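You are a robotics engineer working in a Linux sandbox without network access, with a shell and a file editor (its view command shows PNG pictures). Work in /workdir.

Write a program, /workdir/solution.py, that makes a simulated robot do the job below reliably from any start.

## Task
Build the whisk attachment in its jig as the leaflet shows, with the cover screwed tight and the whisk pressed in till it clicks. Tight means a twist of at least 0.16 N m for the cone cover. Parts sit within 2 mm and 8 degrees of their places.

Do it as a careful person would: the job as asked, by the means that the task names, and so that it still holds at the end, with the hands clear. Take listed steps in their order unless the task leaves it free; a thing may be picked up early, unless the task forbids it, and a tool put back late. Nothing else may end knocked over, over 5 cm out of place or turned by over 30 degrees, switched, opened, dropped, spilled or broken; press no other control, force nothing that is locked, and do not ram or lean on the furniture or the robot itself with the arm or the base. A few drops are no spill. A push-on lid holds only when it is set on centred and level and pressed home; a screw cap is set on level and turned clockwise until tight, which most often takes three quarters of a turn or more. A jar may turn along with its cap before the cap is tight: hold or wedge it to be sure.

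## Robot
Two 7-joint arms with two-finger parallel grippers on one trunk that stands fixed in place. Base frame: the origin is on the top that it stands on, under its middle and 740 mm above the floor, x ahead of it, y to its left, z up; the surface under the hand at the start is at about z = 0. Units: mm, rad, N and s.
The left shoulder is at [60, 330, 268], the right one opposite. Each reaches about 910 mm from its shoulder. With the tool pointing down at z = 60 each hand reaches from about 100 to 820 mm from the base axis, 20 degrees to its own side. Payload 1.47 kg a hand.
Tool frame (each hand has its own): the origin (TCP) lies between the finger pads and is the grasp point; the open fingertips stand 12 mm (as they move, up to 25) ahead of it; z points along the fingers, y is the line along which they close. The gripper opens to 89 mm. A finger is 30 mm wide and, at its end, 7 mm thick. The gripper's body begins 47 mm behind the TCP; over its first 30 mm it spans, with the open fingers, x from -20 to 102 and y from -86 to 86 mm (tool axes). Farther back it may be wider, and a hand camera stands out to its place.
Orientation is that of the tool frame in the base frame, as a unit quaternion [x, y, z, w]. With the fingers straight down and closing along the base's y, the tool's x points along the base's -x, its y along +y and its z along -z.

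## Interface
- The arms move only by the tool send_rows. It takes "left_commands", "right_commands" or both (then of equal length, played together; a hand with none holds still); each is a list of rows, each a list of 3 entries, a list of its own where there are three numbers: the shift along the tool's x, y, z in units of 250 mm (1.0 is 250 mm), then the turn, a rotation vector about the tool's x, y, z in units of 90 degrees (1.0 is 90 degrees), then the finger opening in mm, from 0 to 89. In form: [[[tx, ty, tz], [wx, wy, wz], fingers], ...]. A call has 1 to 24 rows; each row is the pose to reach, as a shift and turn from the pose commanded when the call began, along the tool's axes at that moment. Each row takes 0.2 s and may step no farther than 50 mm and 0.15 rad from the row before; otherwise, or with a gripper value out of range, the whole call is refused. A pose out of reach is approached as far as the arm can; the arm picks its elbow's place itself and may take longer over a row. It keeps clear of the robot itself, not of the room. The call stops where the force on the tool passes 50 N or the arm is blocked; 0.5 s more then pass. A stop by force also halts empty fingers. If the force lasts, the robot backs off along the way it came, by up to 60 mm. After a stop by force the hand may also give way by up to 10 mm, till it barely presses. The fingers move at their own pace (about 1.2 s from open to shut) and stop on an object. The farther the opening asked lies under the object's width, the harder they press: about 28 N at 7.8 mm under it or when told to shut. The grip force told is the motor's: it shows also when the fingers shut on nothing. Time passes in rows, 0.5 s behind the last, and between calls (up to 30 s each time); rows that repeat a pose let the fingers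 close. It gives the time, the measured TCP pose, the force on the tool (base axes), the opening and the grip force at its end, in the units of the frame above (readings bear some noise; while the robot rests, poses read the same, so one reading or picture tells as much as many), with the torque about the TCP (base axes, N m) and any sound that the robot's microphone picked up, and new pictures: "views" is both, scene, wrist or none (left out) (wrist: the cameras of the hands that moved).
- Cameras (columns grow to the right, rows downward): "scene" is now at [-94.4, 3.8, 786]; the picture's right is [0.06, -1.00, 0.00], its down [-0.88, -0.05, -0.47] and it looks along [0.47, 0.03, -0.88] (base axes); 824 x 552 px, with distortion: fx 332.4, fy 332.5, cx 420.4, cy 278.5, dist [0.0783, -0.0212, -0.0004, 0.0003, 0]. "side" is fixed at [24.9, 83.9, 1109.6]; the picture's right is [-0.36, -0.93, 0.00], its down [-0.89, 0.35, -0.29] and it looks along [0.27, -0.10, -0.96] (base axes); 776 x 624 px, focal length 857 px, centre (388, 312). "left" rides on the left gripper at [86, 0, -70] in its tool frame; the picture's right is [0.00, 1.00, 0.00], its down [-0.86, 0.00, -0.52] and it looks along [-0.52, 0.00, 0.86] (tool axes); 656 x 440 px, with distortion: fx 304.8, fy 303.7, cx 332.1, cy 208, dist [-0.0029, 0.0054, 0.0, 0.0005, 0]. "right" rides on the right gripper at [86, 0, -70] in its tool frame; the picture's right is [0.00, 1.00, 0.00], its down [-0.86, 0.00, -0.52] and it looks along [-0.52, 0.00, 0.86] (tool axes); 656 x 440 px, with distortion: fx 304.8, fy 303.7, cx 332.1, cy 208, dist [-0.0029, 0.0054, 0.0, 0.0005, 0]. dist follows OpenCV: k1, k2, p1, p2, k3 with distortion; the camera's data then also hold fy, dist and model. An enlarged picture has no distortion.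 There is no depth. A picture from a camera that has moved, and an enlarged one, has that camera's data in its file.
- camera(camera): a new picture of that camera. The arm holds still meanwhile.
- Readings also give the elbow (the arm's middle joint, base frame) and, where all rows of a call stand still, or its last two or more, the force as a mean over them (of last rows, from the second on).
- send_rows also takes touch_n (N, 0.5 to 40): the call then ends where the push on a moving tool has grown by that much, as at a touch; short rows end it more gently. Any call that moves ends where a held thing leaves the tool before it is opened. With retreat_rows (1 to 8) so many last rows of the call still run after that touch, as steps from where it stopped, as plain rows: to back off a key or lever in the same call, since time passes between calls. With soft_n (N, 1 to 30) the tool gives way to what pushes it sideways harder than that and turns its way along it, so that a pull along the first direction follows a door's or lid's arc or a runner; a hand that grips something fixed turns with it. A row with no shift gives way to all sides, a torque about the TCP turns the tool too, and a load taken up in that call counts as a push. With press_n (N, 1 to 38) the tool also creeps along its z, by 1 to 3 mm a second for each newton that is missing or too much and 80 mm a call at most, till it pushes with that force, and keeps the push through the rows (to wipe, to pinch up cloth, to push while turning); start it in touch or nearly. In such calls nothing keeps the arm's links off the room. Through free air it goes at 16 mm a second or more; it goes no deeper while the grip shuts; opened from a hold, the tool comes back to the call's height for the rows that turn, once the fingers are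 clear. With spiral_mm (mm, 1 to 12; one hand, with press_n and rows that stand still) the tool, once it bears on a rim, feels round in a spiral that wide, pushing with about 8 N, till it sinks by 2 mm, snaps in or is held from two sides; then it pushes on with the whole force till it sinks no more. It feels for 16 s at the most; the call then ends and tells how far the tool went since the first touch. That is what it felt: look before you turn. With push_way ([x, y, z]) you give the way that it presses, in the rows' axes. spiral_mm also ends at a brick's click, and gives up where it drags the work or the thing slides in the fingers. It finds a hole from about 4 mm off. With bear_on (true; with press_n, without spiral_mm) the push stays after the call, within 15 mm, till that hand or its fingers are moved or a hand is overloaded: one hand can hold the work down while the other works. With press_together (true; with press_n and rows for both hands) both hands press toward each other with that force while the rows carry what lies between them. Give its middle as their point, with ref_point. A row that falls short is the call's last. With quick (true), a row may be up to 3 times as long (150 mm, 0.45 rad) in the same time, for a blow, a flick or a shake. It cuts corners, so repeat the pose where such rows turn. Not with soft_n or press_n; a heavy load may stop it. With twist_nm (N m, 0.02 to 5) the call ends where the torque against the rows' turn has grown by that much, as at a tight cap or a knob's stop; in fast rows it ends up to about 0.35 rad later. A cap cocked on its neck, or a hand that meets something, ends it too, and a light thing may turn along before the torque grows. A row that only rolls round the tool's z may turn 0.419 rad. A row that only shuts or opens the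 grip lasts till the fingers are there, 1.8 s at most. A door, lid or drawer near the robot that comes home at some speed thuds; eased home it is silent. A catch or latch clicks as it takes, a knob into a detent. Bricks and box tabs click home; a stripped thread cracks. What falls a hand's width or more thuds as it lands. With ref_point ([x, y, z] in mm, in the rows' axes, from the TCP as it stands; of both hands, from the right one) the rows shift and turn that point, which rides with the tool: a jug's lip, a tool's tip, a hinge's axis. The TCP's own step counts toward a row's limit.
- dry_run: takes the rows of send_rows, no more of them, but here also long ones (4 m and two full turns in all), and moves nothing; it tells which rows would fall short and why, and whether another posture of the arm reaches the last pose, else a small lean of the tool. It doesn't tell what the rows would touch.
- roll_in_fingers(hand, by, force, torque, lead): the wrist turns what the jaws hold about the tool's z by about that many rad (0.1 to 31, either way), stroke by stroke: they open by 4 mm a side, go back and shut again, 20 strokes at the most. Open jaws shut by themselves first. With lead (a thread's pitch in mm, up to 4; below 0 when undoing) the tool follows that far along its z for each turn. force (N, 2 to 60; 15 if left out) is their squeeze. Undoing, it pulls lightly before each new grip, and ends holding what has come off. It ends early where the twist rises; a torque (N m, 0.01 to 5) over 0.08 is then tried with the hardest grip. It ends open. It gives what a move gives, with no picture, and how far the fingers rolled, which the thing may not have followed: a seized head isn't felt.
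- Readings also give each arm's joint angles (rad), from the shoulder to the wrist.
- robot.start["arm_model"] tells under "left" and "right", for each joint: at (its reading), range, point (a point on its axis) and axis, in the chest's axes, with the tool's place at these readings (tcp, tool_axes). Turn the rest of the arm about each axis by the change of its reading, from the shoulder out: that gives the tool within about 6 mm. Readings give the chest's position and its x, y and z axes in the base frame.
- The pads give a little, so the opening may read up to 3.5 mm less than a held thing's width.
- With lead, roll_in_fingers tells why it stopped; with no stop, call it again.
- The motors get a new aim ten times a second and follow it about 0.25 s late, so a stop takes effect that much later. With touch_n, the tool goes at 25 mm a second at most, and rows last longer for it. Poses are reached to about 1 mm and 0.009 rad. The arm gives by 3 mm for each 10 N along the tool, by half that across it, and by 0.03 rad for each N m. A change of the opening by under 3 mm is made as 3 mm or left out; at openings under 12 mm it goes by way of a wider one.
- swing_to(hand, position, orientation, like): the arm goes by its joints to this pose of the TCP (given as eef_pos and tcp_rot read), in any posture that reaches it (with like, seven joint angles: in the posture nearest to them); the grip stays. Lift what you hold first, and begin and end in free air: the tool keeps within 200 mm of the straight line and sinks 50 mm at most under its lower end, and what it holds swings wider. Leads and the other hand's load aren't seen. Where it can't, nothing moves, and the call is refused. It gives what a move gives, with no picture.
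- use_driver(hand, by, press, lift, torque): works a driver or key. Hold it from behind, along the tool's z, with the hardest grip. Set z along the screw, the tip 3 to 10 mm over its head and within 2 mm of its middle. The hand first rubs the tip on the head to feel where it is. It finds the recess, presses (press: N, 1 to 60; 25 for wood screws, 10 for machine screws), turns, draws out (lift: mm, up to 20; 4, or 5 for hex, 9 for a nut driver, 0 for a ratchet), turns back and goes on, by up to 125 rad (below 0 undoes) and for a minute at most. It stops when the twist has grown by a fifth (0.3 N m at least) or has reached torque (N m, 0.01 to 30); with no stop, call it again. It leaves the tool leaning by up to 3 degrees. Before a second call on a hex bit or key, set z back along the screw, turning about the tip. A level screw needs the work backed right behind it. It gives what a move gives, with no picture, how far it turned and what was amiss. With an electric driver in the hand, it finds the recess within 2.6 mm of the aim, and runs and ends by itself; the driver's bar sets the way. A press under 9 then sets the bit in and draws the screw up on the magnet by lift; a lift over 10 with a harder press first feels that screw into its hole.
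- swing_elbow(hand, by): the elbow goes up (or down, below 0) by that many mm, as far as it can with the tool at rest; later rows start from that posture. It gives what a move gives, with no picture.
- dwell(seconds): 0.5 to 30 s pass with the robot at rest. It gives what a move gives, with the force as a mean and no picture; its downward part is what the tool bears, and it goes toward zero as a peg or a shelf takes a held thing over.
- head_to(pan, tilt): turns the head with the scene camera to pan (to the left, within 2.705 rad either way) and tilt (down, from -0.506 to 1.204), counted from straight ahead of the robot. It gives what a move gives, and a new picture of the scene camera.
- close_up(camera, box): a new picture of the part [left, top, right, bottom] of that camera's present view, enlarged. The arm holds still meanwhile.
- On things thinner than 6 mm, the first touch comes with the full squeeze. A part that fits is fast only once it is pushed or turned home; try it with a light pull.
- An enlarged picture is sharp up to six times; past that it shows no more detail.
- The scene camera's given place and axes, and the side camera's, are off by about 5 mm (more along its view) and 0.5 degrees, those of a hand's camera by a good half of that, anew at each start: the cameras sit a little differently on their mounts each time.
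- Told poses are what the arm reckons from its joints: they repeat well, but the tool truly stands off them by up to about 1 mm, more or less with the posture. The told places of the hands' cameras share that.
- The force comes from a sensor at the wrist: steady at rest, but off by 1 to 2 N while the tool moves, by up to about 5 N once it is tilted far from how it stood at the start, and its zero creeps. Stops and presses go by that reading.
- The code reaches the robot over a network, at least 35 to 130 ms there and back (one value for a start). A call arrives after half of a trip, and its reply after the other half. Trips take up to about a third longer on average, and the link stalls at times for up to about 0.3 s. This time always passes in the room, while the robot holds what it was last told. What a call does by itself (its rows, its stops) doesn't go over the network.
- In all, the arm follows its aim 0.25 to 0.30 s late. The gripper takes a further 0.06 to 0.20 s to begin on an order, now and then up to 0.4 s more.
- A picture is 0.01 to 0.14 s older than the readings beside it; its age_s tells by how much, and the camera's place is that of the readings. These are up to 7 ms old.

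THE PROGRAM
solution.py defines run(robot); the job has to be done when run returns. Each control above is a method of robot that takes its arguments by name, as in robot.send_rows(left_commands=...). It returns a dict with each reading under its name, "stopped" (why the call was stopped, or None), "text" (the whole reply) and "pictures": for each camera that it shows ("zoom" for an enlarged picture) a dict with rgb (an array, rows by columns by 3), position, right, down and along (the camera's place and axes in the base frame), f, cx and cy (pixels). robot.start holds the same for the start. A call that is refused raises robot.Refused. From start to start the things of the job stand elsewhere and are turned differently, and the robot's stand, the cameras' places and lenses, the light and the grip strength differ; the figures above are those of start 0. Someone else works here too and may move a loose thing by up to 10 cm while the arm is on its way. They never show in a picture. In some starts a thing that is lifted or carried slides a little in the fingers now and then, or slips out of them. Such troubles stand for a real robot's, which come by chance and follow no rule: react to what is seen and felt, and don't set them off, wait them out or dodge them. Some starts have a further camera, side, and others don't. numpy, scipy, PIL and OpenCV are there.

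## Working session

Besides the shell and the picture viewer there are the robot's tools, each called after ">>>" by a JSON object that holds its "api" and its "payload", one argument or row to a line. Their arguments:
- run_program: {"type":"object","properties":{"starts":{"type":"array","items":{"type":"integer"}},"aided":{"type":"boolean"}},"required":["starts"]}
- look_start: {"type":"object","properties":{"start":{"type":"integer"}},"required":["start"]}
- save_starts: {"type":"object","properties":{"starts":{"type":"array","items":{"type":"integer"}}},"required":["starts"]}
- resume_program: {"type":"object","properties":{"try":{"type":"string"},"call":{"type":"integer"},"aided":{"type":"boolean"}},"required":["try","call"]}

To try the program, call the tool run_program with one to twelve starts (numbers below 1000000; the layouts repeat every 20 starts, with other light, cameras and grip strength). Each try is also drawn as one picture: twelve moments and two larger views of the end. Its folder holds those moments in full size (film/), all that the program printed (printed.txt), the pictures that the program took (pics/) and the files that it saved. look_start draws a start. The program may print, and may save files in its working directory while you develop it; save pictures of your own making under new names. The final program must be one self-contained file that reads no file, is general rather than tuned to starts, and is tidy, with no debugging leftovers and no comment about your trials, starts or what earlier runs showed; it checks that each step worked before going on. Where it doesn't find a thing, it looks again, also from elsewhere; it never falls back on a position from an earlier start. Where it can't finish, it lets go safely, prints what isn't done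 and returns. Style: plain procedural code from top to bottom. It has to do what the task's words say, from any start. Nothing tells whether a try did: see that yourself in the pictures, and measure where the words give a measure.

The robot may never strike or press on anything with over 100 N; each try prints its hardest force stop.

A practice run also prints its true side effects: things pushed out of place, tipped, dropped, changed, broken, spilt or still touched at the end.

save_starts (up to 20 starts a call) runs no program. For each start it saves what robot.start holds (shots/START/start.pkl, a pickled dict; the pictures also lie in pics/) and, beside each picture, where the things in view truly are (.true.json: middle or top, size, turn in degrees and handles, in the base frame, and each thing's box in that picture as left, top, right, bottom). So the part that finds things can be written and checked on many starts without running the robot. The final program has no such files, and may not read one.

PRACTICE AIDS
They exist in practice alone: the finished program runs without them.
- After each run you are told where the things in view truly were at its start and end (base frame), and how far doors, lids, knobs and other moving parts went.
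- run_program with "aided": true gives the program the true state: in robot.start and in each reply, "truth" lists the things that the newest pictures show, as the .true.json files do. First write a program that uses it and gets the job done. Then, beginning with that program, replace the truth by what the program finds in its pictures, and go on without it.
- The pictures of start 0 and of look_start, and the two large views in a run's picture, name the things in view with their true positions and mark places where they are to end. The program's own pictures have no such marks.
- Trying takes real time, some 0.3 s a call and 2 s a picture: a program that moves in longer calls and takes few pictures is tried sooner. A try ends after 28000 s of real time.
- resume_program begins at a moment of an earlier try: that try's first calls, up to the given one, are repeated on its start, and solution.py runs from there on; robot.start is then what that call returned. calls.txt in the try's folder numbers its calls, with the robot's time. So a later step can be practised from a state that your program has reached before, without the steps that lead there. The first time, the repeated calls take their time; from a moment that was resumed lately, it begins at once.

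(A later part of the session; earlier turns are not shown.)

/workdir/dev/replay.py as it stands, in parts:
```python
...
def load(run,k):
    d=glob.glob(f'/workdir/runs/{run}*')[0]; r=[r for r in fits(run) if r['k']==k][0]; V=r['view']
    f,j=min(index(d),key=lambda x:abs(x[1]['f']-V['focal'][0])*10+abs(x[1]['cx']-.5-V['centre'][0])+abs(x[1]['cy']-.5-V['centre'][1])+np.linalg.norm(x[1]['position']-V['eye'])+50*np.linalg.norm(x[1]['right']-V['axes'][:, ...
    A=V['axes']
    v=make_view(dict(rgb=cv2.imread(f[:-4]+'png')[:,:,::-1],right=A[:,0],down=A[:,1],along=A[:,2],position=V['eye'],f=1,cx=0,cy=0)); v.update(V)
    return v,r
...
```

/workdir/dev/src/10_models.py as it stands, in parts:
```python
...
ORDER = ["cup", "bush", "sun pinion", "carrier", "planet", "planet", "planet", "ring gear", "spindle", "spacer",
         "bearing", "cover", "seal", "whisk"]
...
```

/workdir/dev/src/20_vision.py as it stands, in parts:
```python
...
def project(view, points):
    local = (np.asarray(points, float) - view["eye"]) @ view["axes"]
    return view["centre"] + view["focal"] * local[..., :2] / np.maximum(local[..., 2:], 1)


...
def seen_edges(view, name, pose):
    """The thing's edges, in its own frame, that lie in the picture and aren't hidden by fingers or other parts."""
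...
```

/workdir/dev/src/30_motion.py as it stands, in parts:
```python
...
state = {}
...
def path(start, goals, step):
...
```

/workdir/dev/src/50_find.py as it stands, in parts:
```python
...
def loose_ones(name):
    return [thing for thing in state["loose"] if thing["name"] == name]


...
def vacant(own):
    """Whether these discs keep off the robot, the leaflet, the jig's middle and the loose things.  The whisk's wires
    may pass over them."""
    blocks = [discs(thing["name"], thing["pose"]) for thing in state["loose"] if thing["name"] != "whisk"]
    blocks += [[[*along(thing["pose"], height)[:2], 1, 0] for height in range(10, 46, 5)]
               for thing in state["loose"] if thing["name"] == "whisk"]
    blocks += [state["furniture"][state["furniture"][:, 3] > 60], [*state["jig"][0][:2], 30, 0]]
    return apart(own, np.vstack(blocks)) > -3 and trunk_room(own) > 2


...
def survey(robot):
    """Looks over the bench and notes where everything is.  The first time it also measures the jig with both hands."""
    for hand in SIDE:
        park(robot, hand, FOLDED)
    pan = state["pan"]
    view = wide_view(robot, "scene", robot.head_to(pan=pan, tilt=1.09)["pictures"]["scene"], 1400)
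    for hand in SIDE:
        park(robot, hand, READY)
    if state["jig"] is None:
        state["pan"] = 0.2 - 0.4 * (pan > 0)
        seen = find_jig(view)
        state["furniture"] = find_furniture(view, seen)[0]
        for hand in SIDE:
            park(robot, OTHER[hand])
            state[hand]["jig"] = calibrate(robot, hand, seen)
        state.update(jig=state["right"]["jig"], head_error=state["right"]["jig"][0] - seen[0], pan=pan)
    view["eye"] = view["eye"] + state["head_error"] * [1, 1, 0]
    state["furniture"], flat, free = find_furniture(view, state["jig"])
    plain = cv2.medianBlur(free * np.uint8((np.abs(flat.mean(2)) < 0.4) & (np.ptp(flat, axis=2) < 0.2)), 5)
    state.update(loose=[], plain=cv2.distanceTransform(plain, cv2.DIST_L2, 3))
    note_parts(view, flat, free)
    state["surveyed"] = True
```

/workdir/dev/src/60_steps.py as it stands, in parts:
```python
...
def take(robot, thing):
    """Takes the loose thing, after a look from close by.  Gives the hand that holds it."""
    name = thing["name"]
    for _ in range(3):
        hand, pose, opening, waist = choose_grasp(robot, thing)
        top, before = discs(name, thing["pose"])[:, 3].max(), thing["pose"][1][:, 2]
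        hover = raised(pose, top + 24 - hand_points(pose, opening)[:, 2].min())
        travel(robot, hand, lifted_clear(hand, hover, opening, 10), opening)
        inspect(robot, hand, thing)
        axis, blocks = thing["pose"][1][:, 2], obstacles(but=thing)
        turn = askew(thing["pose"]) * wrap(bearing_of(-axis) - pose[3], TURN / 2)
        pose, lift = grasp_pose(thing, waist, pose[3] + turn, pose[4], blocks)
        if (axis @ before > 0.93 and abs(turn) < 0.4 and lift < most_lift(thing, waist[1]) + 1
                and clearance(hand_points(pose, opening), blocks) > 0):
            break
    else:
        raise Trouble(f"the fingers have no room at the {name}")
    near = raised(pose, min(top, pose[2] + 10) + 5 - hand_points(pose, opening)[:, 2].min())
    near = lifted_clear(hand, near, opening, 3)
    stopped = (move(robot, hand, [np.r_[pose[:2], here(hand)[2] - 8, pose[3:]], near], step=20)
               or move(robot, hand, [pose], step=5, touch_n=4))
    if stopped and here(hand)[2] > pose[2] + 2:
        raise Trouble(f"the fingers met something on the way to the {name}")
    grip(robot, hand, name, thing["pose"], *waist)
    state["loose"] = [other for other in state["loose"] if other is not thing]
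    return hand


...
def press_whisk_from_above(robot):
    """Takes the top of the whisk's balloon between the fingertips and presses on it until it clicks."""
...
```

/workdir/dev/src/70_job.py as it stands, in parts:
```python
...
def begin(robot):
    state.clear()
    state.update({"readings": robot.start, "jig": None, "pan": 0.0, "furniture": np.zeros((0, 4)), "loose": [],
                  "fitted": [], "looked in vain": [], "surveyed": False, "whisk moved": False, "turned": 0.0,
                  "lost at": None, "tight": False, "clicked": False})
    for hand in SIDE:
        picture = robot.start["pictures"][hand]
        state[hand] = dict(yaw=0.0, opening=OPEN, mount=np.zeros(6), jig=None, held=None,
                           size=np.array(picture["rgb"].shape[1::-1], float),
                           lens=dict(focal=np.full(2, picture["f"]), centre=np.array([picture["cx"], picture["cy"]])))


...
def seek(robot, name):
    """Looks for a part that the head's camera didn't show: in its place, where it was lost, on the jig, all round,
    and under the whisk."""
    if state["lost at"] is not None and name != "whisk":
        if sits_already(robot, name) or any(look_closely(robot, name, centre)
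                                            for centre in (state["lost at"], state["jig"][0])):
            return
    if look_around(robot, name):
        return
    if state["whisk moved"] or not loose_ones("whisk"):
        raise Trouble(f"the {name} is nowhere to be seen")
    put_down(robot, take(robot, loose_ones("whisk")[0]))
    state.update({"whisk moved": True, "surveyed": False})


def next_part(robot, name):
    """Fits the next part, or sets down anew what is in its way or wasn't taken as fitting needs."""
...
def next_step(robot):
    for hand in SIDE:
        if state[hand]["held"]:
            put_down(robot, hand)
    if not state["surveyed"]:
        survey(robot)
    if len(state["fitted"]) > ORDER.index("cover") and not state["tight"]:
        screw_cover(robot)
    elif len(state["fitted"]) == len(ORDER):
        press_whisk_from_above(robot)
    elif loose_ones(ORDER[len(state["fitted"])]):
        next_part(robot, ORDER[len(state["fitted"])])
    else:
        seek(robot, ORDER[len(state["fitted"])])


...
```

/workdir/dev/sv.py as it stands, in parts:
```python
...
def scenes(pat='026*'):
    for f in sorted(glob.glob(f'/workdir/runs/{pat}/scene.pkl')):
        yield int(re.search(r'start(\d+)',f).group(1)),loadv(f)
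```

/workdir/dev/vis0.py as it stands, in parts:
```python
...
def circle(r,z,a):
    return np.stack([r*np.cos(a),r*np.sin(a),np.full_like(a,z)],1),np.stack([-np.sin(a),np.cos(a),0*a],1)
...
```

```bash
cd /workdir && cat dev/debug.py dev/build.py dev/mock.py dev/mock_extra.py dev/ed.py dev/lg.sh
```

```text
# ======== dev wrapper
import pickle, time, base64, traceback
_log = open('log.txt', 'w', buffering=1); _n = [0]; _rec = []; _quiet = [0]
def L(*a):
    print(f'[{_n[0]}]', *[np.round(x, 2).tolist() if isinstance(x, (np.ndarray, float)) else x for x in a], file=_log)
def P_(pose): return ' '.join(f'{v:.1f}' for v in pose[0]) + f" y{np.degrees(bearing_of(pose[1][:, 2]) if lying(pose) else heading(pose[1])):.1f} t{np.degrees(tilt(pose[1])):.1f}"
class _Rob:
    def __init__(s, r): s._r = r; s.start = r.start; s.Refused = r.Refused
    def __getattr__(s, k):
        def f(**kw):
            _n[0] += 1
            try: r = getattr(s._r, k)(**kw)
            except s.Refused as e:
                L('REFUSED', k, str(e)[:300]); raise
            if k == 'dry_run': L('dry', r['text'][:200].replace('hand would fall short','').replace('no clear posture reaches the last pose from here','NP'))
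            elif k not in ('close_up', 'camera'):
                h = kw.get('hand') or ('left' if 'left_commands' in kw else 'right')
                extra = [l for l in r['text'].split('\n') if not l.startswith(('time_s', 'left_', 'right_', 'chest', 'head pan')) and 'joints allow' not in l]
                extra = ' | '.join(extra).replace("the force on the tool changed by as much as was asked; the commanded pose now lies on the row's line, as far along as the tool got", 'TOUCH')
                m = measured_pose_of(r, h)
                L(k[:4], h[0], r['time_s'], *r[h + '_eef_pos'], m, 'F', *r[h + '_wrist_force'], 'T', r[h + '_wrist_torque'][2], 'q', *[round(x, 1) for x in r[h + '_joint angles']], 'g', r[h + '_grasp_force'], 'w', r[h + '_width'], ' '.join(f'{a[:5]}={b}' for a, b in kw.items() if isinstance(b, (int, float))), extra)
            return r
        return f
def measured_pose_of(r, h):
    a = Rotation.from_quat(r[h + '_tcp_rot']).as_matrix()
    return f"y{np.degrees(np.arctan2(-a[0,1],a[1,1])):.1f} l{np.degrees(np.arctan2(a[2,0],-a[2,2])):.1f}"
_make_view = make_view
def make_view(picture, position=None):
    v = _make_view(picture, position); v['call'] = _n[0]; return v
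_k = [0]
def _show(view, name, pose, out, share, a=(), k={}, tag='fit'):
    _k[0] += 1
    L('  ' + tag, _k[0], name, P_(out), 's', float(share))
    im = view['rgb'][:, :, ::-1].copy()
    e = seen_edges(view, name, out)
    if len(e):
        for u, v in project(view, e[:, :3] @ out[1].T + out[0]): cv2.circle(im, (int(u * 8), int(v * 8)), 6, (0, 255, 0), -1, cv2.LINE_AA, 3)
    cv2.putText(im, f'{_k[0]} c{_n[0]} {name} {share:.2f}', (100, 20), 0, 0.6, (0, 255, 255), 2)
    cv2.imwrite(f'fit{_k[0]:03d}.jpg', im)
    _rec.append(dict(k=_k[0], name=name, pose=pose, out=out, share=share, a=a, kw=k, view={q: view[q] for q in ('eye', 'axes', 'focal', 'centre', 'call', 'fingers', 'solids', 'bench') if q in view}))
_fit = fit
def fit(view, name, pose, *a, **k):
    out, share = _fit(view, name, pose, *a, **k)
    if not _quiet[0] and view['rgb'].shape[1] < 2000: _show(view, name, pose, out, share, a, k)
    return out, share
_search = search
def search(view, name, spot, radius, slant):
    _quiet[0] += 1
    try: merit, pose = _search(view, name, spot, radius, slant)
    finally: _quiet[0] -= 1
    if view['rgb'].shape[1] < 2000: _show(view, name, pose, pose, merit, (spot, radius, slant), {}, 'srch')
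    return merit, pose
_search_whisk = search_whisk
def search_whisk(view, *a):
    merit, pose = _search_whisk(view, *a)
    if view['rgb'].shape[1] < 2000: L('  srchw', P_(pose), float(merit))
    return merit, pose
_note_parts = note_parts
def note_parts(view, flat, free):
    t0 = time.process_time(); had = len(state['loose'])
    _note_parts(view, flat, free)
    im = view['rgb'][:, :, ::-1].copy()
    for t in state['loose']:
        e = seen_edges(view, t['name'], t['pose'])
        for u, v in project(view, e[:, :3] @ t['pose'][1].T + t['pose'][0]): cv2.circle(im, (int(u * 8), int(v * 8)), 5, (0, 255, 0), -1, cv2.LINE_AA, 3)
        cv2.putText(im, t['name'], tuple(int(x) for x in project(view, t['pose'][0]) + [15, 25]), 0, 0.7, (0, 255, 255), 2)
    cv2.imwrite(f'wide{_n[0]:04d}.jpg', im, [1, 80])
    pickle.dump(dict({q: w for q, w in view.items() if q not in ('image', 'fields')}, state={k: v for k, v in state.items() if k not in ('readings', 'plain')}, had=had), open(f'wide{_n[0]:04d}.pkl', 'wb'))
    L('NOTED', f'{time.process_time() - t0:.0f}s', '; '.join(f"{t['name']} {t['pose'][0][0]:.0f} {t['pose'][0][1]:.0f}" + ('' if upright(t['pose']) else f" T{np.degrees(tilt(t['pose'][1])):.0f}") for t in state['loose'][had:]), 'MISSING', missing_parts())
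def _traced(name):
    inner = globals()[name]
    def outer(*a, **k):
        L('>>', name, *[x['name'] if isinstance(x, dict) else x for x in a[1:] if isinstance(x, (str, dict, float, int))])
        return inner(*a, **k)
    globals()[name] = outer
for _f in 'survey look_around look_closely press_seal take put_down line_up screw_cover insert_whisk press_whisk_from_above sits_already finish'.split(): _traced(_f)
def mark(tag):
    L('MARK', tag)
    pickle.dump({k: ({q: w for q, w in v.items() if q != 'pictures'} if k == 'readings' else np.uint8(np.minimum(v, 255)) if k == 'plain' else v) for k, v in state.items()}, open(f'state_{_n[0]}.pkl', 'wb'))
_next_step = next_step
def next_step(robot):
    try: _next_step(robot)
    except (Trouble, robot.Refused) as e:
        L('TROUBLE', str(e)[:300]); raise
    mark(f"{len(state['fitted'])} fitted")
_run = run
def run(robot):
    r = _Rob(robot)
    try:
        if RESUME:
            import zlib
            state.update(pickle.loads(zlib.decompress(base64.b64decode(RESUME[1])))); _n[0] = RESUME[0]
            globals().get('resumed', work)(r)
        else:
            _run(r)
    except Exception:
        L('CRASH', traceback.format_exc()); raise
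    finally:
        pickle.dump(_rec, open('fits.pkl', 'wb'))
MOST_TROUBLES = 6
import sys,glob,base64,zlib
# build.py [extra.py ...] [--resume run call] [--final]
a=sys.argv[1:]
src=''.join(open(f).read() for f in sorted(glob.glob('/workdir/dev/src/*.py')))
if '--final' in a:
    open('/workdir/solution.py','w').write(src.rstrip()+'\n'); sys.exit()
res='None'
if '--resume' in a:
    i=a.index('--resume'); run,call=a[i+1],int(a[i+2]); del a[i:i+3]
    res=repr((call,base64.b64encode(zlib.compress(open(glob.glob(f'/workdir/runs/{run}*')[0]+f'/state_{call}.pkl','rb').read())).decode()))
open('/workdir/solution.py','w').write(src+''.join(open(f).read() for f in a)+f'\nRESUME = {res}\n'+open('/workdir/dev/debug.py').read())
# kinematic mock: perfect moves, blank pictures, fits return their guess. usage: mock.py START
import sys,os,pickle,numpy as np,json
from scipy.spatial.transform import Rotation as Ro
sys.path.insert(0,'/workdir/dev'); from truth import truth
S=int(sys.argv[1]); os.makedirs('/workdir/tmp/mock',exist_ok=True); os.chdir('/workdir/tmp/mock')
g={'__name__':'sol'}; exec(compile(open('/workdir/solution.py').read(),'/workdir/solution.py','exec'),g)
class R:
    class Refused(Exception): pass
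    def __init__(s):
        s.start=pickle.load(open(f'/workdir/shots/{S}/start.pkl','rb')); s.start['truth']=truth(S); s.r=dict(s.start); s.r['text']=''
    def rep(s,dt=0.1): s.r['time_s']=round(s.r['time_s']+dt,1); return dict(s.r)
    def send_rows(s,**k):
        h='left' if 'left_commands' in k else 'right'; rows=k[h+'_commands']; assert 1<=len(rows)<=24
        p,q=np.zeros(3),Ro.identity()
        for t,w,f in rows:
            t=np.array(t)*250; w=Ro.from_rotvec(np.array(w)*np.pi/2); d=(q.inv()*w).as_rotvec()
            assert np.linalg.norm(t-p)<=50,('step',t-p); assert np.linalg.norm(d)<=0.15 or (np.linalg.norm(d[:2])<1e-6 and abs(d[2])<=.419),('turn',d); assert 0<=f<=89; p,q=t,w
        A=Ro.from_quat(s.r[h+'_tcp_rot']); s.r[h+'_eef_pos']=np.round(s.r[h+'_eef_pos']+A.apply(p),1).tolist(); s.r[h+'_tcp_rot']=(A*q).as_quat().tolist()
        if f>0: s.r[h+'_width']=round(f,1)
        elif g['state'][h]['opening']>0: s.r[h+'_width']=round(g['PARTS'][g['_last'][0]]['width'] if g['state'][h]['opening']<40 or g['_last'][0]!='whisk' else 43,1)
        return s.rep(len(rows)*.2+.5)
    def swing_to(s,hand,position,orientation,like): s.r[hand+'_joint angles']=like; s.r[hand+'_eef_pos']=position; s.r[hand+'_tcp_rot']=orientation; return s.rep(2)
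    def dry_run(s,**k): return dict(text='ok')
    def close_up(s,camera,box): return dict(s.rep(),pictures=dict(zoom=dict(s.start['pictures'][camera],rgb=np.zeros((44,66,3),np.uint8))))
    def __getattr__(s,k): return lambda **kw: s.rep()
g['_last']=['cover']
def same(view,name,pose,*a,**k):
    g['_last'][0]=name
    if name!='jig': g['seen_edges'](view,name,pose)
    return pose,1.0
g['locate']=g['fit']=same
def cal(robot,hand,jig): g['state'][hand]['jig']=jig
g['calibrate']=cal
if os.path.exists('/workdir/dev/mock_extra.py'): exec(open('/workdir/dev/mock_extra.py').read())
g['run'](R())
_first=[True]
def msurvey(robot):
    st=g['state']
    for hand in g['SIDE']: g['park'](robot,hand,g['READY'])
    if _first[0]:
        sv=pickle.load(open(f'/workdir/tmp/surv{S}.pkl','rb'))
        for k in ('loose','jig','furniture','plain'): st[k]=sv[k]
        for h in g['SIDE']: st[h]['jig']=st['jig']
        _first[0]=False
    else:
        inv={v:k for k,v in MN.items()}
        for n in g['missing_parts']():
            for t in truth(S):
                if t['name']==inv[n] and all(np.linalg.norm(o['pose'][0][:2]-t['centre'][:2])>15 for o in st['loose']) and n in g['missing_parts']():
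                    st['loose'].append(dict(name=n,pose=g['resting'](n,np.array(t['centre'])*[1,1,0],0,np.pi/2)))
    st['surveyed']=True
MN = {'gearbox cup': 'cup', 'wide bush': 'bush', 'sun pinion': 'sun pinion', 'planet carrier': 'carrier', 'planet gear': 'planet', 'ring gear': 'ring gear', 'output spindle': 'spindle', 'spacer': 'spacer', 'spindle bearing': 'bearing', 'cone cover': 'cover', 'splash seal': 'seal', 'balloon whisk': 'whisk'}
g['survey']=msurvey
def minspect(robot,hand,thing): g['_last'][0]=thing['name']
g['inspect']=minspect
_cg=g['choose_grasp']
def mcg(robot,thing):
    h,p,o,w=_cg(robot,thing); ch=g['grasp_choices'](thing)[0]
    if abs(p[4])>0.01 or ch['gap']<6 or g['arm_room'](h,p)<25 or w[0]>30: print('   ',thing['name'],h,np.round(p,2).tolist(),w,'gap',round(ch['gap'],1),'room',round(g['arm_room'](h,p)))
    return h,p,o,w
g['choose_grasp']=mcg
_fp=g['free_place']
def mfp(robot,hand):
    p=_fp(robot,hand); print('    put',g['state'][hand]['held']['name'],hand,np.round(p,2).tolist()); return p
g['free_place']=mfp
_roll=g['roll']
def mroll(robot,hand,angle,rate,opening,**o):
    r=_roll(robot,hand,angle,rate,opening,**o)
    if rate==0.04: g['state']['readings'][hand+'_wrist_torque']=[0,0,0.25]
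    return 'twist' if g['state']['turned']>9 and opening==0 else r
g['roll']=mroll
g['press']=lambda robot,hand,force: force>20
def mla(robot,name): msurvey(robot); return bool(g['loose_ones'](name))
g['look_around']=mla
def ed(f,*pairs):
    p='/workdir/dev/src/'+f; s=open(p).read()
    for a,b in zip(pairs[::2],pairs[1::2]):
        assert s.count(a)==1,(f,s.count(a),a[:80])
        s=s.replace(a,b)
    open(p,'w').write(s)
def fn(f,name,new):
    import re
    p='/workdir/dev/src/'+f; s=open(p).read()
    m=re.search(r'^def '+name+r'\(.*?(?=^\n\n(?:def |# -|class |[A-Z_]+ =)|\Z)',s,re.S|re.M); assert m,name
    s=s[:m.start()]+new.strip('\n')+'\n'+s[m.end():] if new.strip() else s[:m.start()]+s[m.end()+2:]
    open(p,'w').write(s)
#!/bin/bash
# lg.sh RUN [from-call] [to-call] : compact log; ALL=1 shows plain moves too
f=$(ls -d /workdir/runs/$1*)/log.txt
awk -v a=${2:-0} -v b=${3:-9999} '{n=substr($1,2)+0; if(n>=a&&n<=b) print}' $f | if [ -n "$ALL" ]; then cat; else grep -v "fit .* jig" | grep -v -E "^\[[0-9]+\] send .* w [0-9.]+ *$" | grep -v -E "touch=4 *$"; fi | cut -c1-${W:-230}
```

```bash
cd /workdir && export OMP_NUM_THREADS=1 && python dev/build.py --final && (for s in 0 1 2 3 4 5 6 7 8 9; do echo "== $s"; timeout 200 python dev/mock.py $s 2>&1 | tail -n 14; done > tmp/mockA.txt & for s in 10 11 12 13 14 15 16 17 18 19; do echo "== $s"; timeout 200 python dev/mock.py $s 2>&1 | tail -n 14; done > tmp/mockB.txt; wait) ; cat tmp/mockA.txt tmp/mockB.txt
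```

```text
== 0
Done: the cover is tight and the whisk has clicked in.
== 1
    bush left [269.12, 269.25, 29.78, 0.66, 0.0] (4.6, 20) gap 18.6 room 23
    whisk left [503.0, 15.84, 27.15, 0.59, 0.0] (26, 14) gap 3.5 room 182
Done: the cover is tight and the whisk has clicked in.
== 2
    put whisk right [315.71, -177.25, 32.48, -0.87, -0.0]
    seal left [129.15, 241.6, 30.43, 2.23, -0.4] (2, 21) gap 99.0 room 13
    put seal left [259.63, 124.57, 30.4, 0.86, -0.4]
Done: the cover is tight and the whisk has clicked in.
== 3
    put whisk left [184.01, -111.7, 33.09, 0.42, 0.07]
    cup right [152.99, 207.04, 37.7, 0.02, 0.0] (15.2, 52.5) gap 84.1 room 19
    bearing right [140.9, -263.75, 30.42, -2.46, -0.4] (2, 22) gap 55.4 room 6
    put bearing right [335.04, -324.38, 30.39, -1.64, -0.4]
Done: the cover is tight and the whisk has clicked in.
== 4
Done: the cover is tight and the whisk has clicked in.
== 5
    carrier right [144.6, -129.52, 27.48, -0.71, 0.0] (3.2, 36.7) gap 37.9 room 23
Done: the cover is tight and the whisk has clicked in.
== 6
    put whisk right [270.27, -149.02, 32.45, -1.05, -0.0]
    planet right [131.83, -227.65, 31.19, -2.18, -0.7] (5.5, 14) gap 36.0 room 37
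    put planet right [360.6, -316.52, 31.2, -1.64, -0.7]
Done: the cover is tight and the whisk has clicked in.
== 7
    sun pinion right [94.37, -242.24, 41.24, 0.94, 1.2] (20, 15) gap 99.0 room 0
    put sun pinion right [224.8, -111.6, 41.2, -0.67, 1.2]
    bearing right [185.27, -282.64, 30.42, -2.78, -0.4] (2, 22) gap 41.4 room 35
    put bearing right [284.69, -174.45, 30.4, -1.05, -0.4]
Done: the cover is tight and the whisk has clicked in.
== 8
    carrier left [252.39, 403.0, 27.58, 0.68, 0.0] (3.2, 36.7) gap 99.0 room 11
    whisk right [485.71, -318.25, 32.23, -5.02, 0.0] (122, 43) gap 75.1 room 231
    put whisk right [575.88, -225.88, 37.3, -1.7, -0.0]
Done: the cover is tight and the whisk has clicked in.
== 9
    ring gear right [178.35, -144.95, 31.38, -0.88, 0.0] (8, 46.7) gap 42.4 room 25
Done: the cover is tight and the whisk has clicked in.
== 10
    spindle left [224.18, 223.5, 47.14, 0.68, 0.0] (22, 12) gap 30.9 room 1
    whisk right [363.63, -85.66, 27.15, -3.09, 0.0] (26, 14) gap 4.6 room 195
Done: the cover is tight and the whisk has clicked in.
== 11
    cup left [271.73, 297.94, 37.82, 0.48, 0.0] (15.2, 52.5) gap 99.0 room 19
    sun pinion right [114.77, -210.99, 47.09, -2.0, -0.4] (20, 15) gap 47.3 room 32
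    put sun pinion right [334.93, -274.41, 47.1, -1.46, -0.4]
Done: the cover is tight and the whisk has clicked in.
== 12
    planet right [187.47, -286.12, 32.57, -3.44, -0.4] (5.5, 14) gap 10.7 room 25
    put planet right [234.55, -99.59, 32.6, -0.74, -0.4]
    put whisk right [257.18, -14.09, 32.5, -0.37, -0.0]
Done: the cover is tight and the whisk has clicked in.
== 13
    whisk right [456.34, -66.55, 33.16, -3.38, 0.4] (122, 43) gap 15.6 room 221
    put whisk right [296.59, 237.82, 37.85, -0.32, 0.47]
    cover left [86.36, 117.24, 32.2, 0.12, 0.0] (11, 58.5) gap 99.0 room 19
Done: the cover is tight and the whisk has clicked in.
== 14
    cup right [184.7, 244.79, 37.64, 0.34, 0.0] (15.2, 52.5) gap 56.3 room 16
    carrier left [81.0, 36.0, 27.6, 3.21, 0.0] (3.2, 36.7) gap 39.5 room 14
    whisk right [406.6, -86.96, 29.04, -1.3, -0.2] (36, 14) gap 4.1 room 247
    put whisk right [351.39, 177.31, 34.37, -0.68, -0.2]
    bearing left [107.78, -187.49, 27.16, 0.3, 0.0] (2, 22) gap 99.0 room 15
Done: the cover is tight and the whisk has clicked in.
== 15
    carrier right [195.16, 255.71, 27.64, -1.45, 0.0] (3.2, 36.7) gap 71.6 room 19
    bearing right [259.27, -352.51, 27.16, -0.43, 0.0] (2, 22) gap 99.0 room 6
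Done: the cover is tight and the whisk has clicked in.
== 16
    planet left [179.85, 249.17, 31.19, 1.65, -0.7] (5.5, 14) gap 10.5 room 43
    put planet left [360.6, 316.49, 31.2, 1.64, -0.7]
    cover left [256.46, 235.43, 32.43, 0.49, 0.0] (11, 58.5) gap 94.8 room 23
    whisk right [228.25, -220.78, 27.15, -2.72, 0.0] (26, 14) gap 99.0 room 6
Done: the cover is tight and the whisk has clicked in.
== 17
    put bearing left [560.7, 259.8, 28.78, 1.5, 1.2]
    bearing left [560.15, 252.11, 31.96, 1.5, 0.8] (4, 22) gap 32.6 room 203
    put bearing left [560.7, 259.8, 28.78, 1.5, 1.2]
    bearing left [560.15, 252.11, 31.96, 1.5, 0.8] (4, 22) gap 32.6 room 203
    put bearing left [560.7, 259.8, 28.78, 1.5, 1.2]
    bearing left [560.15, 252.11, 31.96, 1.5, 0.8] (4, 22) gap 32.6 room 203
    put bearing left [560.7, 259.8, 28.78, 1.5, 1.2]
    bearing left [560.15, 252.11, 31.96, 1.5, 0.8] (4, 22) gap 32.6 room 203
    put bearing left [560.7, 259.8, 28.78, 1.5, 1.2]
    bearing left [560.15, 252.11, 31.96, 1.5, 0.8] (4, 22) gap 32.6 room 203
    put bearing left [560.7, 259.8, 28.78, 1.5, 1.2]
    bearing left [560.15, 252.11, 31.96, 1.5, 0.8] (4, 22) gap 32.6 room 203
    put bearing left [560.7, 259.8, 28.78, 1.5, 1.2]
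Not done: fit the bearing, fit the cover, fit the seal, fit the whisk, screw the cover tight, click the whisk in
== 18
Done: the cover is tight and the whisk has clicked in.
== 19
    cover left [207.27, 341.31, 34.69, 2.9, -0.4] (11, 58.5) gap 99.0 room 46
    put cover left [310.27, 225.82, 34.58, 1.26, -0.4]
    whisk left [195.46, -226.72, 32.23, 3.27, 0.0] (122, 43) gap 99.0 room 35
    put whisk left [225.51, 107.71, 37.15, 0.83, -0.0]
Done: the cover is tight and the whisk has clicked in.
```

```bash
cd /workdir && cat dev/t_scene.py dev/replay.py && ls runs | tail -30
```

```text
import sys; sys.path.insert(0,'/workdir/dev'); from sv import *
import collections
sel=[int(a) for a in sys.argv[1:]]
for S,v in list(scenes('026*'))+list(scenes('029*')):
    if sel and S not in sel: continue
    t0=time.time(); T=[t for t in truth(S%20) if t['name'] in NAMES]
    state.clear(); state.update({'fitted':[],'loose':[],'looked in vain':[]}); state['jig']=find_jig(v); state['furniture'],flat,free=find_furniture(v,state['jig'])
    note_parts(v,flat,free); things=state['loose']
    def err(n,p): return min(np.linalg.norm(along(p,PARTS[n]['height']/2)[:2]-t['centre'][:2]) for t in T+[dict(name=k,centre=np.array([999.,999])) for k in NAMES] if NAMES[t['name']]==n)
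    bad=[(t['name'],along(t['pose'],0).round().tolist(),round(np.degrees(tilt(t['pose'][1])))) for t in things if err(t['name'],t['pose'])>24 or (t['name']!='whisk' and not upright(t['pose']))]
    print(S,round(time.time()-t0),'s bad',bad,'miss',missing_parts(),'furn',len(state['furniture']),flush=True)
    pickle.dump(dict(state,plain=cv2.distanceTransform(cv2.medianBlur(free * np.uint8((np.abs(flat.mean(2)) < 0.4) & (np.ptp(flat, axis=2) < 0.2)), 5), cv2.DIST_L2, 3)),open(f'/workdir/tmp/surv{S%20}.pkl','wb'))
import pickle,glob,cv2,json,os,numpy as np,functools,sys,time
src=''.join(open(f).read() for f in sorted(glob.glob('/workdir/dev/src/*.py'))); exec(src)
@functools.lru_cache(None)
def index(d): return [(f,json.load(open(f))) for f in glob.glob(d+'/pics/*zoom.json')]
@functools.lru_cache(None)
def fits(run): return pickle.load(open(glob.glob(f'/workdir/runs/{run}*')[0]+'/fits.pkl','rb'))
def load(run,k):
    d=glob.glob(f'/workdir/runs/{run}*')[0]; r=[r for r in fits(run) if r['k']==k][0]; V=r['view']
    f,j=min(index(d),key=lambda x:abs(x[1]['f']-V['focal'][0])*10+abs(x[1]['cx']-.5-V['centre'][0])+abs(x[1]['cy']-.5-V['centre'][1])+np.linalg.norm(x[1]['position']-V['eye'])+50*np.linalg.norm(x[1]['right']-V['axes'][:,0]))
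    A=V['axes']
    v=make_view(dict(rgb=cv2.imread(f[:-4]+'png')[:,:,::-1],right=A[:,0],down=A[:,1],along=A[:,2],position=V['eye'],f=1,cx=0,cy=0)); v.update(V)
    return v,r
def overlay(v,name,pose,text='',zoom=1):
    im=cv2.resize(v['rgb'][:,:,::-1],None,fx=zoom,fy=zoom,interpolation=cv2.INTER_CUBIC); e=seen_edges(v,name,pose)
    for a,b in (project(v,e[:,:3]@pose[1].T+pose[0])+.5)*zoom-.5: cv2.circle(im,(int(a*8),int(b*8)),6,(0,255,0),-1,cv2.LINE_AA,3)
    cv2.putText(im,text,(100*zoom,20),0,.6,(0,255,255),2); return im
def montage(ims,n=3,W=520):
    ims=[cv2.resize(i[:,(i.shape[1]-int(i.shape[0]*1.1))//2:][:,:int(i.shape[0]*1.1)],(W,int(W/1.1)),interpolation=cv2.INTER_AREA) for i in ims]
    n=min(n,len(ims))
    while len(ims)%n: ims.append(ims[0]*0)
    cv2.imwrite('/workdir/tmp/m.jpg',np.vstack([np.hstack(ims[k:k+n]) for k in range(0,len(ims),n)]),[1,90])
def P_(pose): return ' '.join(f'{v:.1f}' for v in pose[0]) + f" y{np.degrees(bearing_of(pose[1][:, 2]) if lying(pose) else heading(pose[1])):.1f} t{np.degrees(tilt(pose[1])):.1f}"
def wide(run,call):
    v=pickle.load(open(glob.glob(f'/workdir/runs/{run}*')[0]+f'/wide{call:04d}.pkl','rb')); v['image']=cv2.GaussianBlur(16*np.sqrt(v['rgb'].astype(np.float32)+4),(0,0),1.0); return v
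def crop(v,name,pose,h=40,text='',size=400):
    c=middle_of(name,pose); p=project(v,c); z=size/2/(pixels_per_mm(v,c)*h); M=np.array([[z,0,size/2-z*p[0]],[0,z,size/2-z*p[1]]])
    im=cv2.warpAffine(np.ascontiguousarray(v['rgb'][:,:,::-1]),M,(size,size),flags=cv2.INTER_CUBIC); e=seen_edges(v,name,pose)
    for a,b in project(v,e[:,:3]@pose[1].T+pose[0])@M[:,:2].T+M[:,2]: cv2.circle(im,(int(a*8),int(b*8)),6,(0,255,0),-1,cv2.LINE_AA,3)
    cv2.putText(im,text,(5,20),0,.55,(0,255,255),2); return im
def grid(ims,n=4):
    n=min(n,len(ims))
    while len(ims)%n: ims.append(ims[0]*0)
    cv2.imwrite('/workdir/tmp/m.jpg',np.vstack([np.hstack(ims[k:k+n]) for k in range(0,len(ims),n)]),[1,90])
025_start37
026_start23
026_start24
026_start27
026_start28
026_start29
026_start32
026_start33
026_start36
027_start18
028_start18
029_start21
029_start22
029_start26
029_start30
029_start31
029_start34
029_start35
029_start38
029_start39
029_start40
029_start45
029_start57
030_start100
030_start101
030_start102
030_start105
030_start115
030_start118
031_start7
```

```bash
cd /workdir && export OMP_NUM_THREADS=1 && cat dev/sv.py && cat > tmp/t.py <<'E'
import sys; sys.path.insert(0,'/workdir/dev'); from sv import *
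for S,v in scenes('029*57'):
    st=pickle.load(open('/workdir/tmp/surv17.pkl','rb'))
    im=v['rgb'][:,:,::-1].copy()
    for t in st['loose']:
        e = seen_edges(v, t['name'], t['pose'])
        for u, w in project(v, e[:, :3] @ t['pose'][1].T + t['pose'][0]): cv2.circle(im, (int(u * 8), int(w * 8)), 5, (0, 255, 0), -1, cv2.LINE_AA, 3)
        cv2.putText(im, t['name'], tuple(int(x) for x in project(v, t['pose'][0]) + [15, 25]), 0, 0.7, (0, 255, 255), 2)
    for b in st['furniture']:
        u,w=project(v,np.r_[b[:2],0]); cv2.circle(im,(int(u),int(w)),2,(0,0,255) if b[3]>60 else (255,0,0),-1)
    cv2.imwrite('/workdir/tmp/m.jpg',im[:,300:1900])
E
python tmp/t.py
```

```text
import pickle,glob,re,sys,time,os
sys.path.insert(0,'/workdir/dev'); from truth import truth
exec(''.join(open(f).read() for f in sorted(glob.glob('/workdir/dev/src/*.py'))))
NAMES = {'gearbox cup': 'cup', 'wide bush': 'bush', 'sun pinion': 'sun pinion', 'planet carrier': 'carrier', 'planet gear': 'planet', 'ring gear': 'ring gear', 'output spindle': 'spindle', 'spacer': 'spacer', 'spindle bearing': 'bearing', 'cone cover': 'cover', 'splash seal': 'seal', 'balloon whisk': 'whisk'}
def loadv(f):
    v=pickle.load(open(f,'rb')); v.pop('fields',None); v['image']=cv2.GaussianBlur(16*np.sqrt(v['rgb'].astype(np.float32)+4),(0,0),1.0); return v
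def scenes(pat='026*'):
    for f in sorted(glob.glob(f'/workdir/runs/{pat}/scene.pkl')):
        yield int(re.search(r'start(\d+)',f).group(1)),loadv(f)
```

View /workdir/tmp/m.jpg

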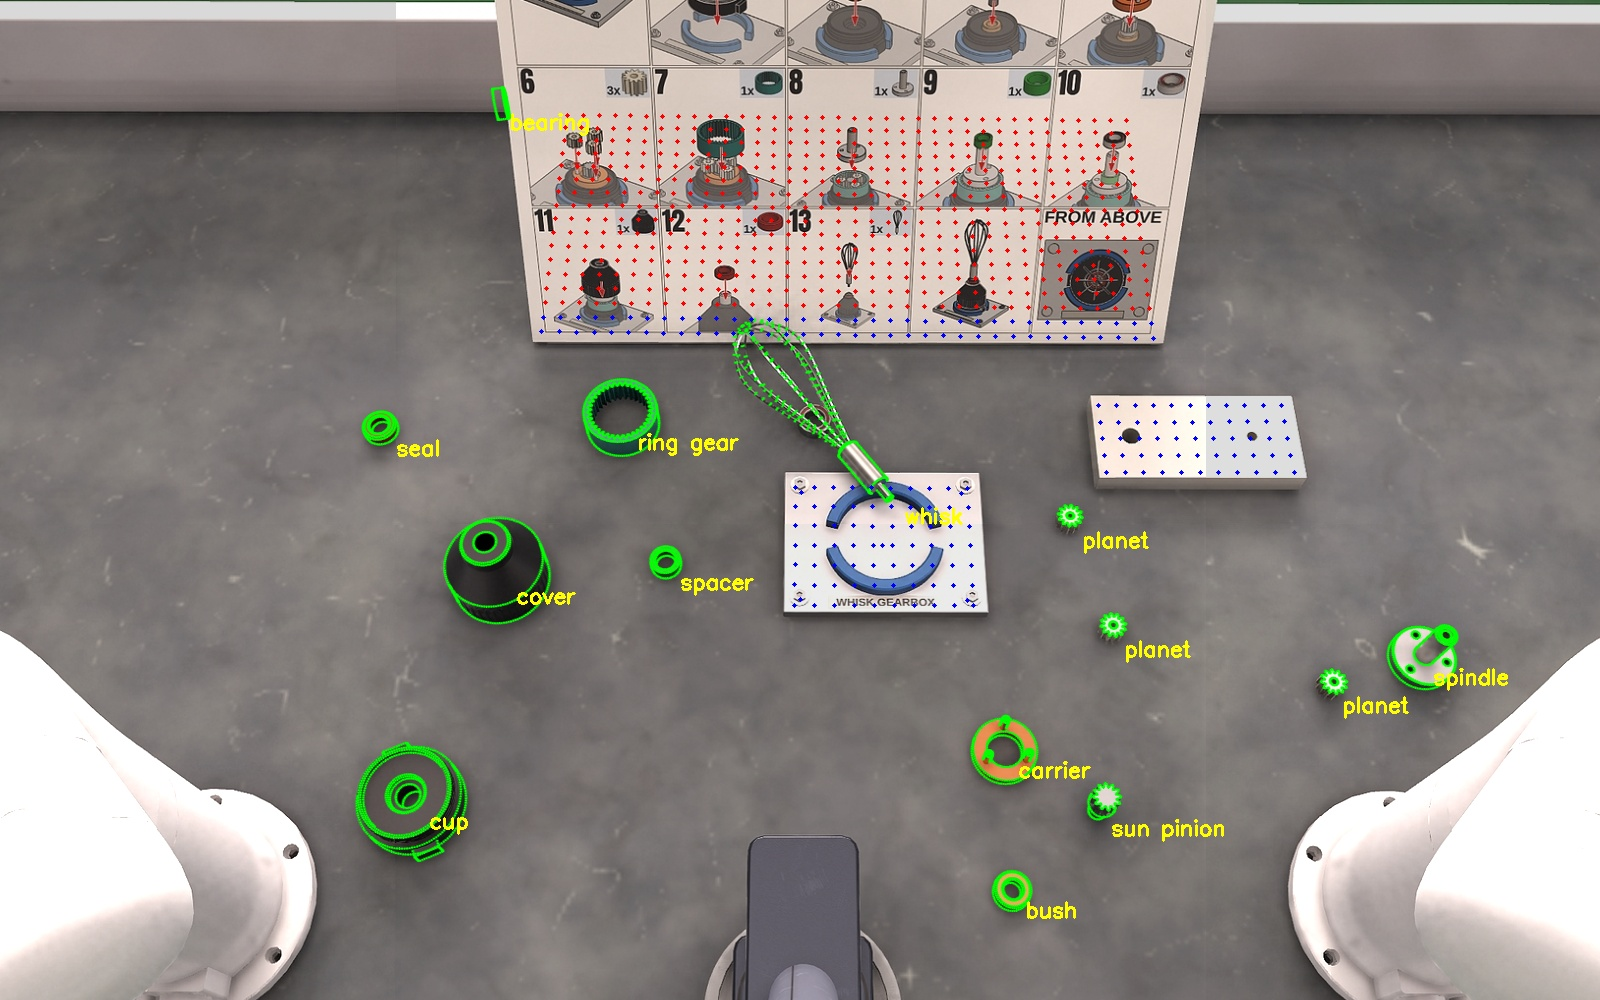

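```bash
cd /workdir && export OMP_NUM_THREADS=1 && cat > tmp/e.py <<'E'
import sys; sys.path.insert(0,'/workdir/dev'); from ed import *
ed('50_find.py','''    blocks += [state["furniture"][state["furniture"][:, 3] > 60], [*state["jig"][0][:2], 30, 0]]
''','''    blocks += [state["furniture"][state["furniture"][:, 3] > top] + [0, 0, more, 0] for top, more in ((60, 0), (130, 30))]
    blocks.append([*state["jig"][0][:2], 30, 0])
''','''    state["surveyed"] = True
''','''    state.update(surveyed=True, untouched=True)
''')
ed('60_steps.py','''    state["loose"] = [other for other in state["loose"] if other is not thing]
''','''    state.update(loose=[other for other in state["loose"] if other is not thing], untouched=False)
''')
ed('70_job.py','''    if not state["surveyed"]:
        survey(robot)
''','''    wanted = ORDER[len(state["fitted"]):][:1]
    if not state["surveyed"] or (wanted and not loose_ones(wanted[0]) and not state["untouched"]):
        survey(robot)
''','''    elif len(state["fitted"]) == len(ORDER):
        press_whisk_from_above(robot)
    elif loose_ones(ORDER[len(state["fitted"])]):
        next_part(robot, ORDER[len(state["fitted"])])
    else:
        seek(robot, ORDER[len(state["fitted"])])
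''','''    elif not wanted:
        press_whisk_from_above(robot)
    elif loose_ones(wanted[0]):
        next_part(robot, wanted[0])
    else:
        seek(robot, wanted[0])
''','''"lost at": None,''','''"untouched": False, "lost at": None,''',
'''    state.update({"whisk moved": True, "surveyed": False})
''','''    state["whisk moved"] = True
''')
E
python tmp/e.py && python dev/t_scene.py 57 26 && python dev/build.py --final && sed -i "s/    st\['surveyed'\]=True/    st['surveyed']=st['untouched']=True/" dev/mock_extra.py && python dev/mock.py 17 | tail; python dev/build.py
```

```text
26 19 s bad [] miss [] furn 742
57 20 s bad [('bearing', [639.0, -304.0, 11.0], 90)] miss [] furn 742
    put bearing right [559.24, -334.77, 28.79, -1.65, 1.2]
    bearing right [559.79, -327.14, 31.96, -1.65, 0.8] (4, 22) gap 38.2 room 209
    put bearing right [559.24, -334.77, 28.79, -1.65, 1.2]
    bearing right [559.79, -327.14, 31.96, -1.65, 0.8] (4, 22) gap 38.2 room 209
    put bearing right [559.24, -334.77, 28.79, -1.65, 1.2]
    bearing right [559.79, -327.14, 31.96, -1.65, 0.8] (4, 22) gap 38.2 room 209
    put bearing right [559.24, -334.77, 28.79, -1.65, 1.2]
    bearing right [559.79, -327.14, 31.96, -1.65, 0.8] (4, 22) gap 38.2 room 209
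    put bearing right [559.24, -334.77, 28.79, -1.65, 1.2]
Not done: fit the bearing, fit the cover, fit the seal, fit the whisk, screw the cover tight, click the whisk in
```

```bash
cd /workdir && cat > tmp/t.py <<'E'
import cv2,glob,numpy as np
ims=[cv2.resize(cv2.imread(glob.glob(f'/workdir/shots/{s}/pics/*scene.png')[0]),(412,276),interpolation=cv2.INTER_AREA) for s in range(20)]
cv2.imwrite('/workdir/tmp/m.jpg',np.vstack([np.hstack(ims[k:k+4]) for k in range(0,20,4)]))
E
python tmp/t.py
```

```text
(no output)
```

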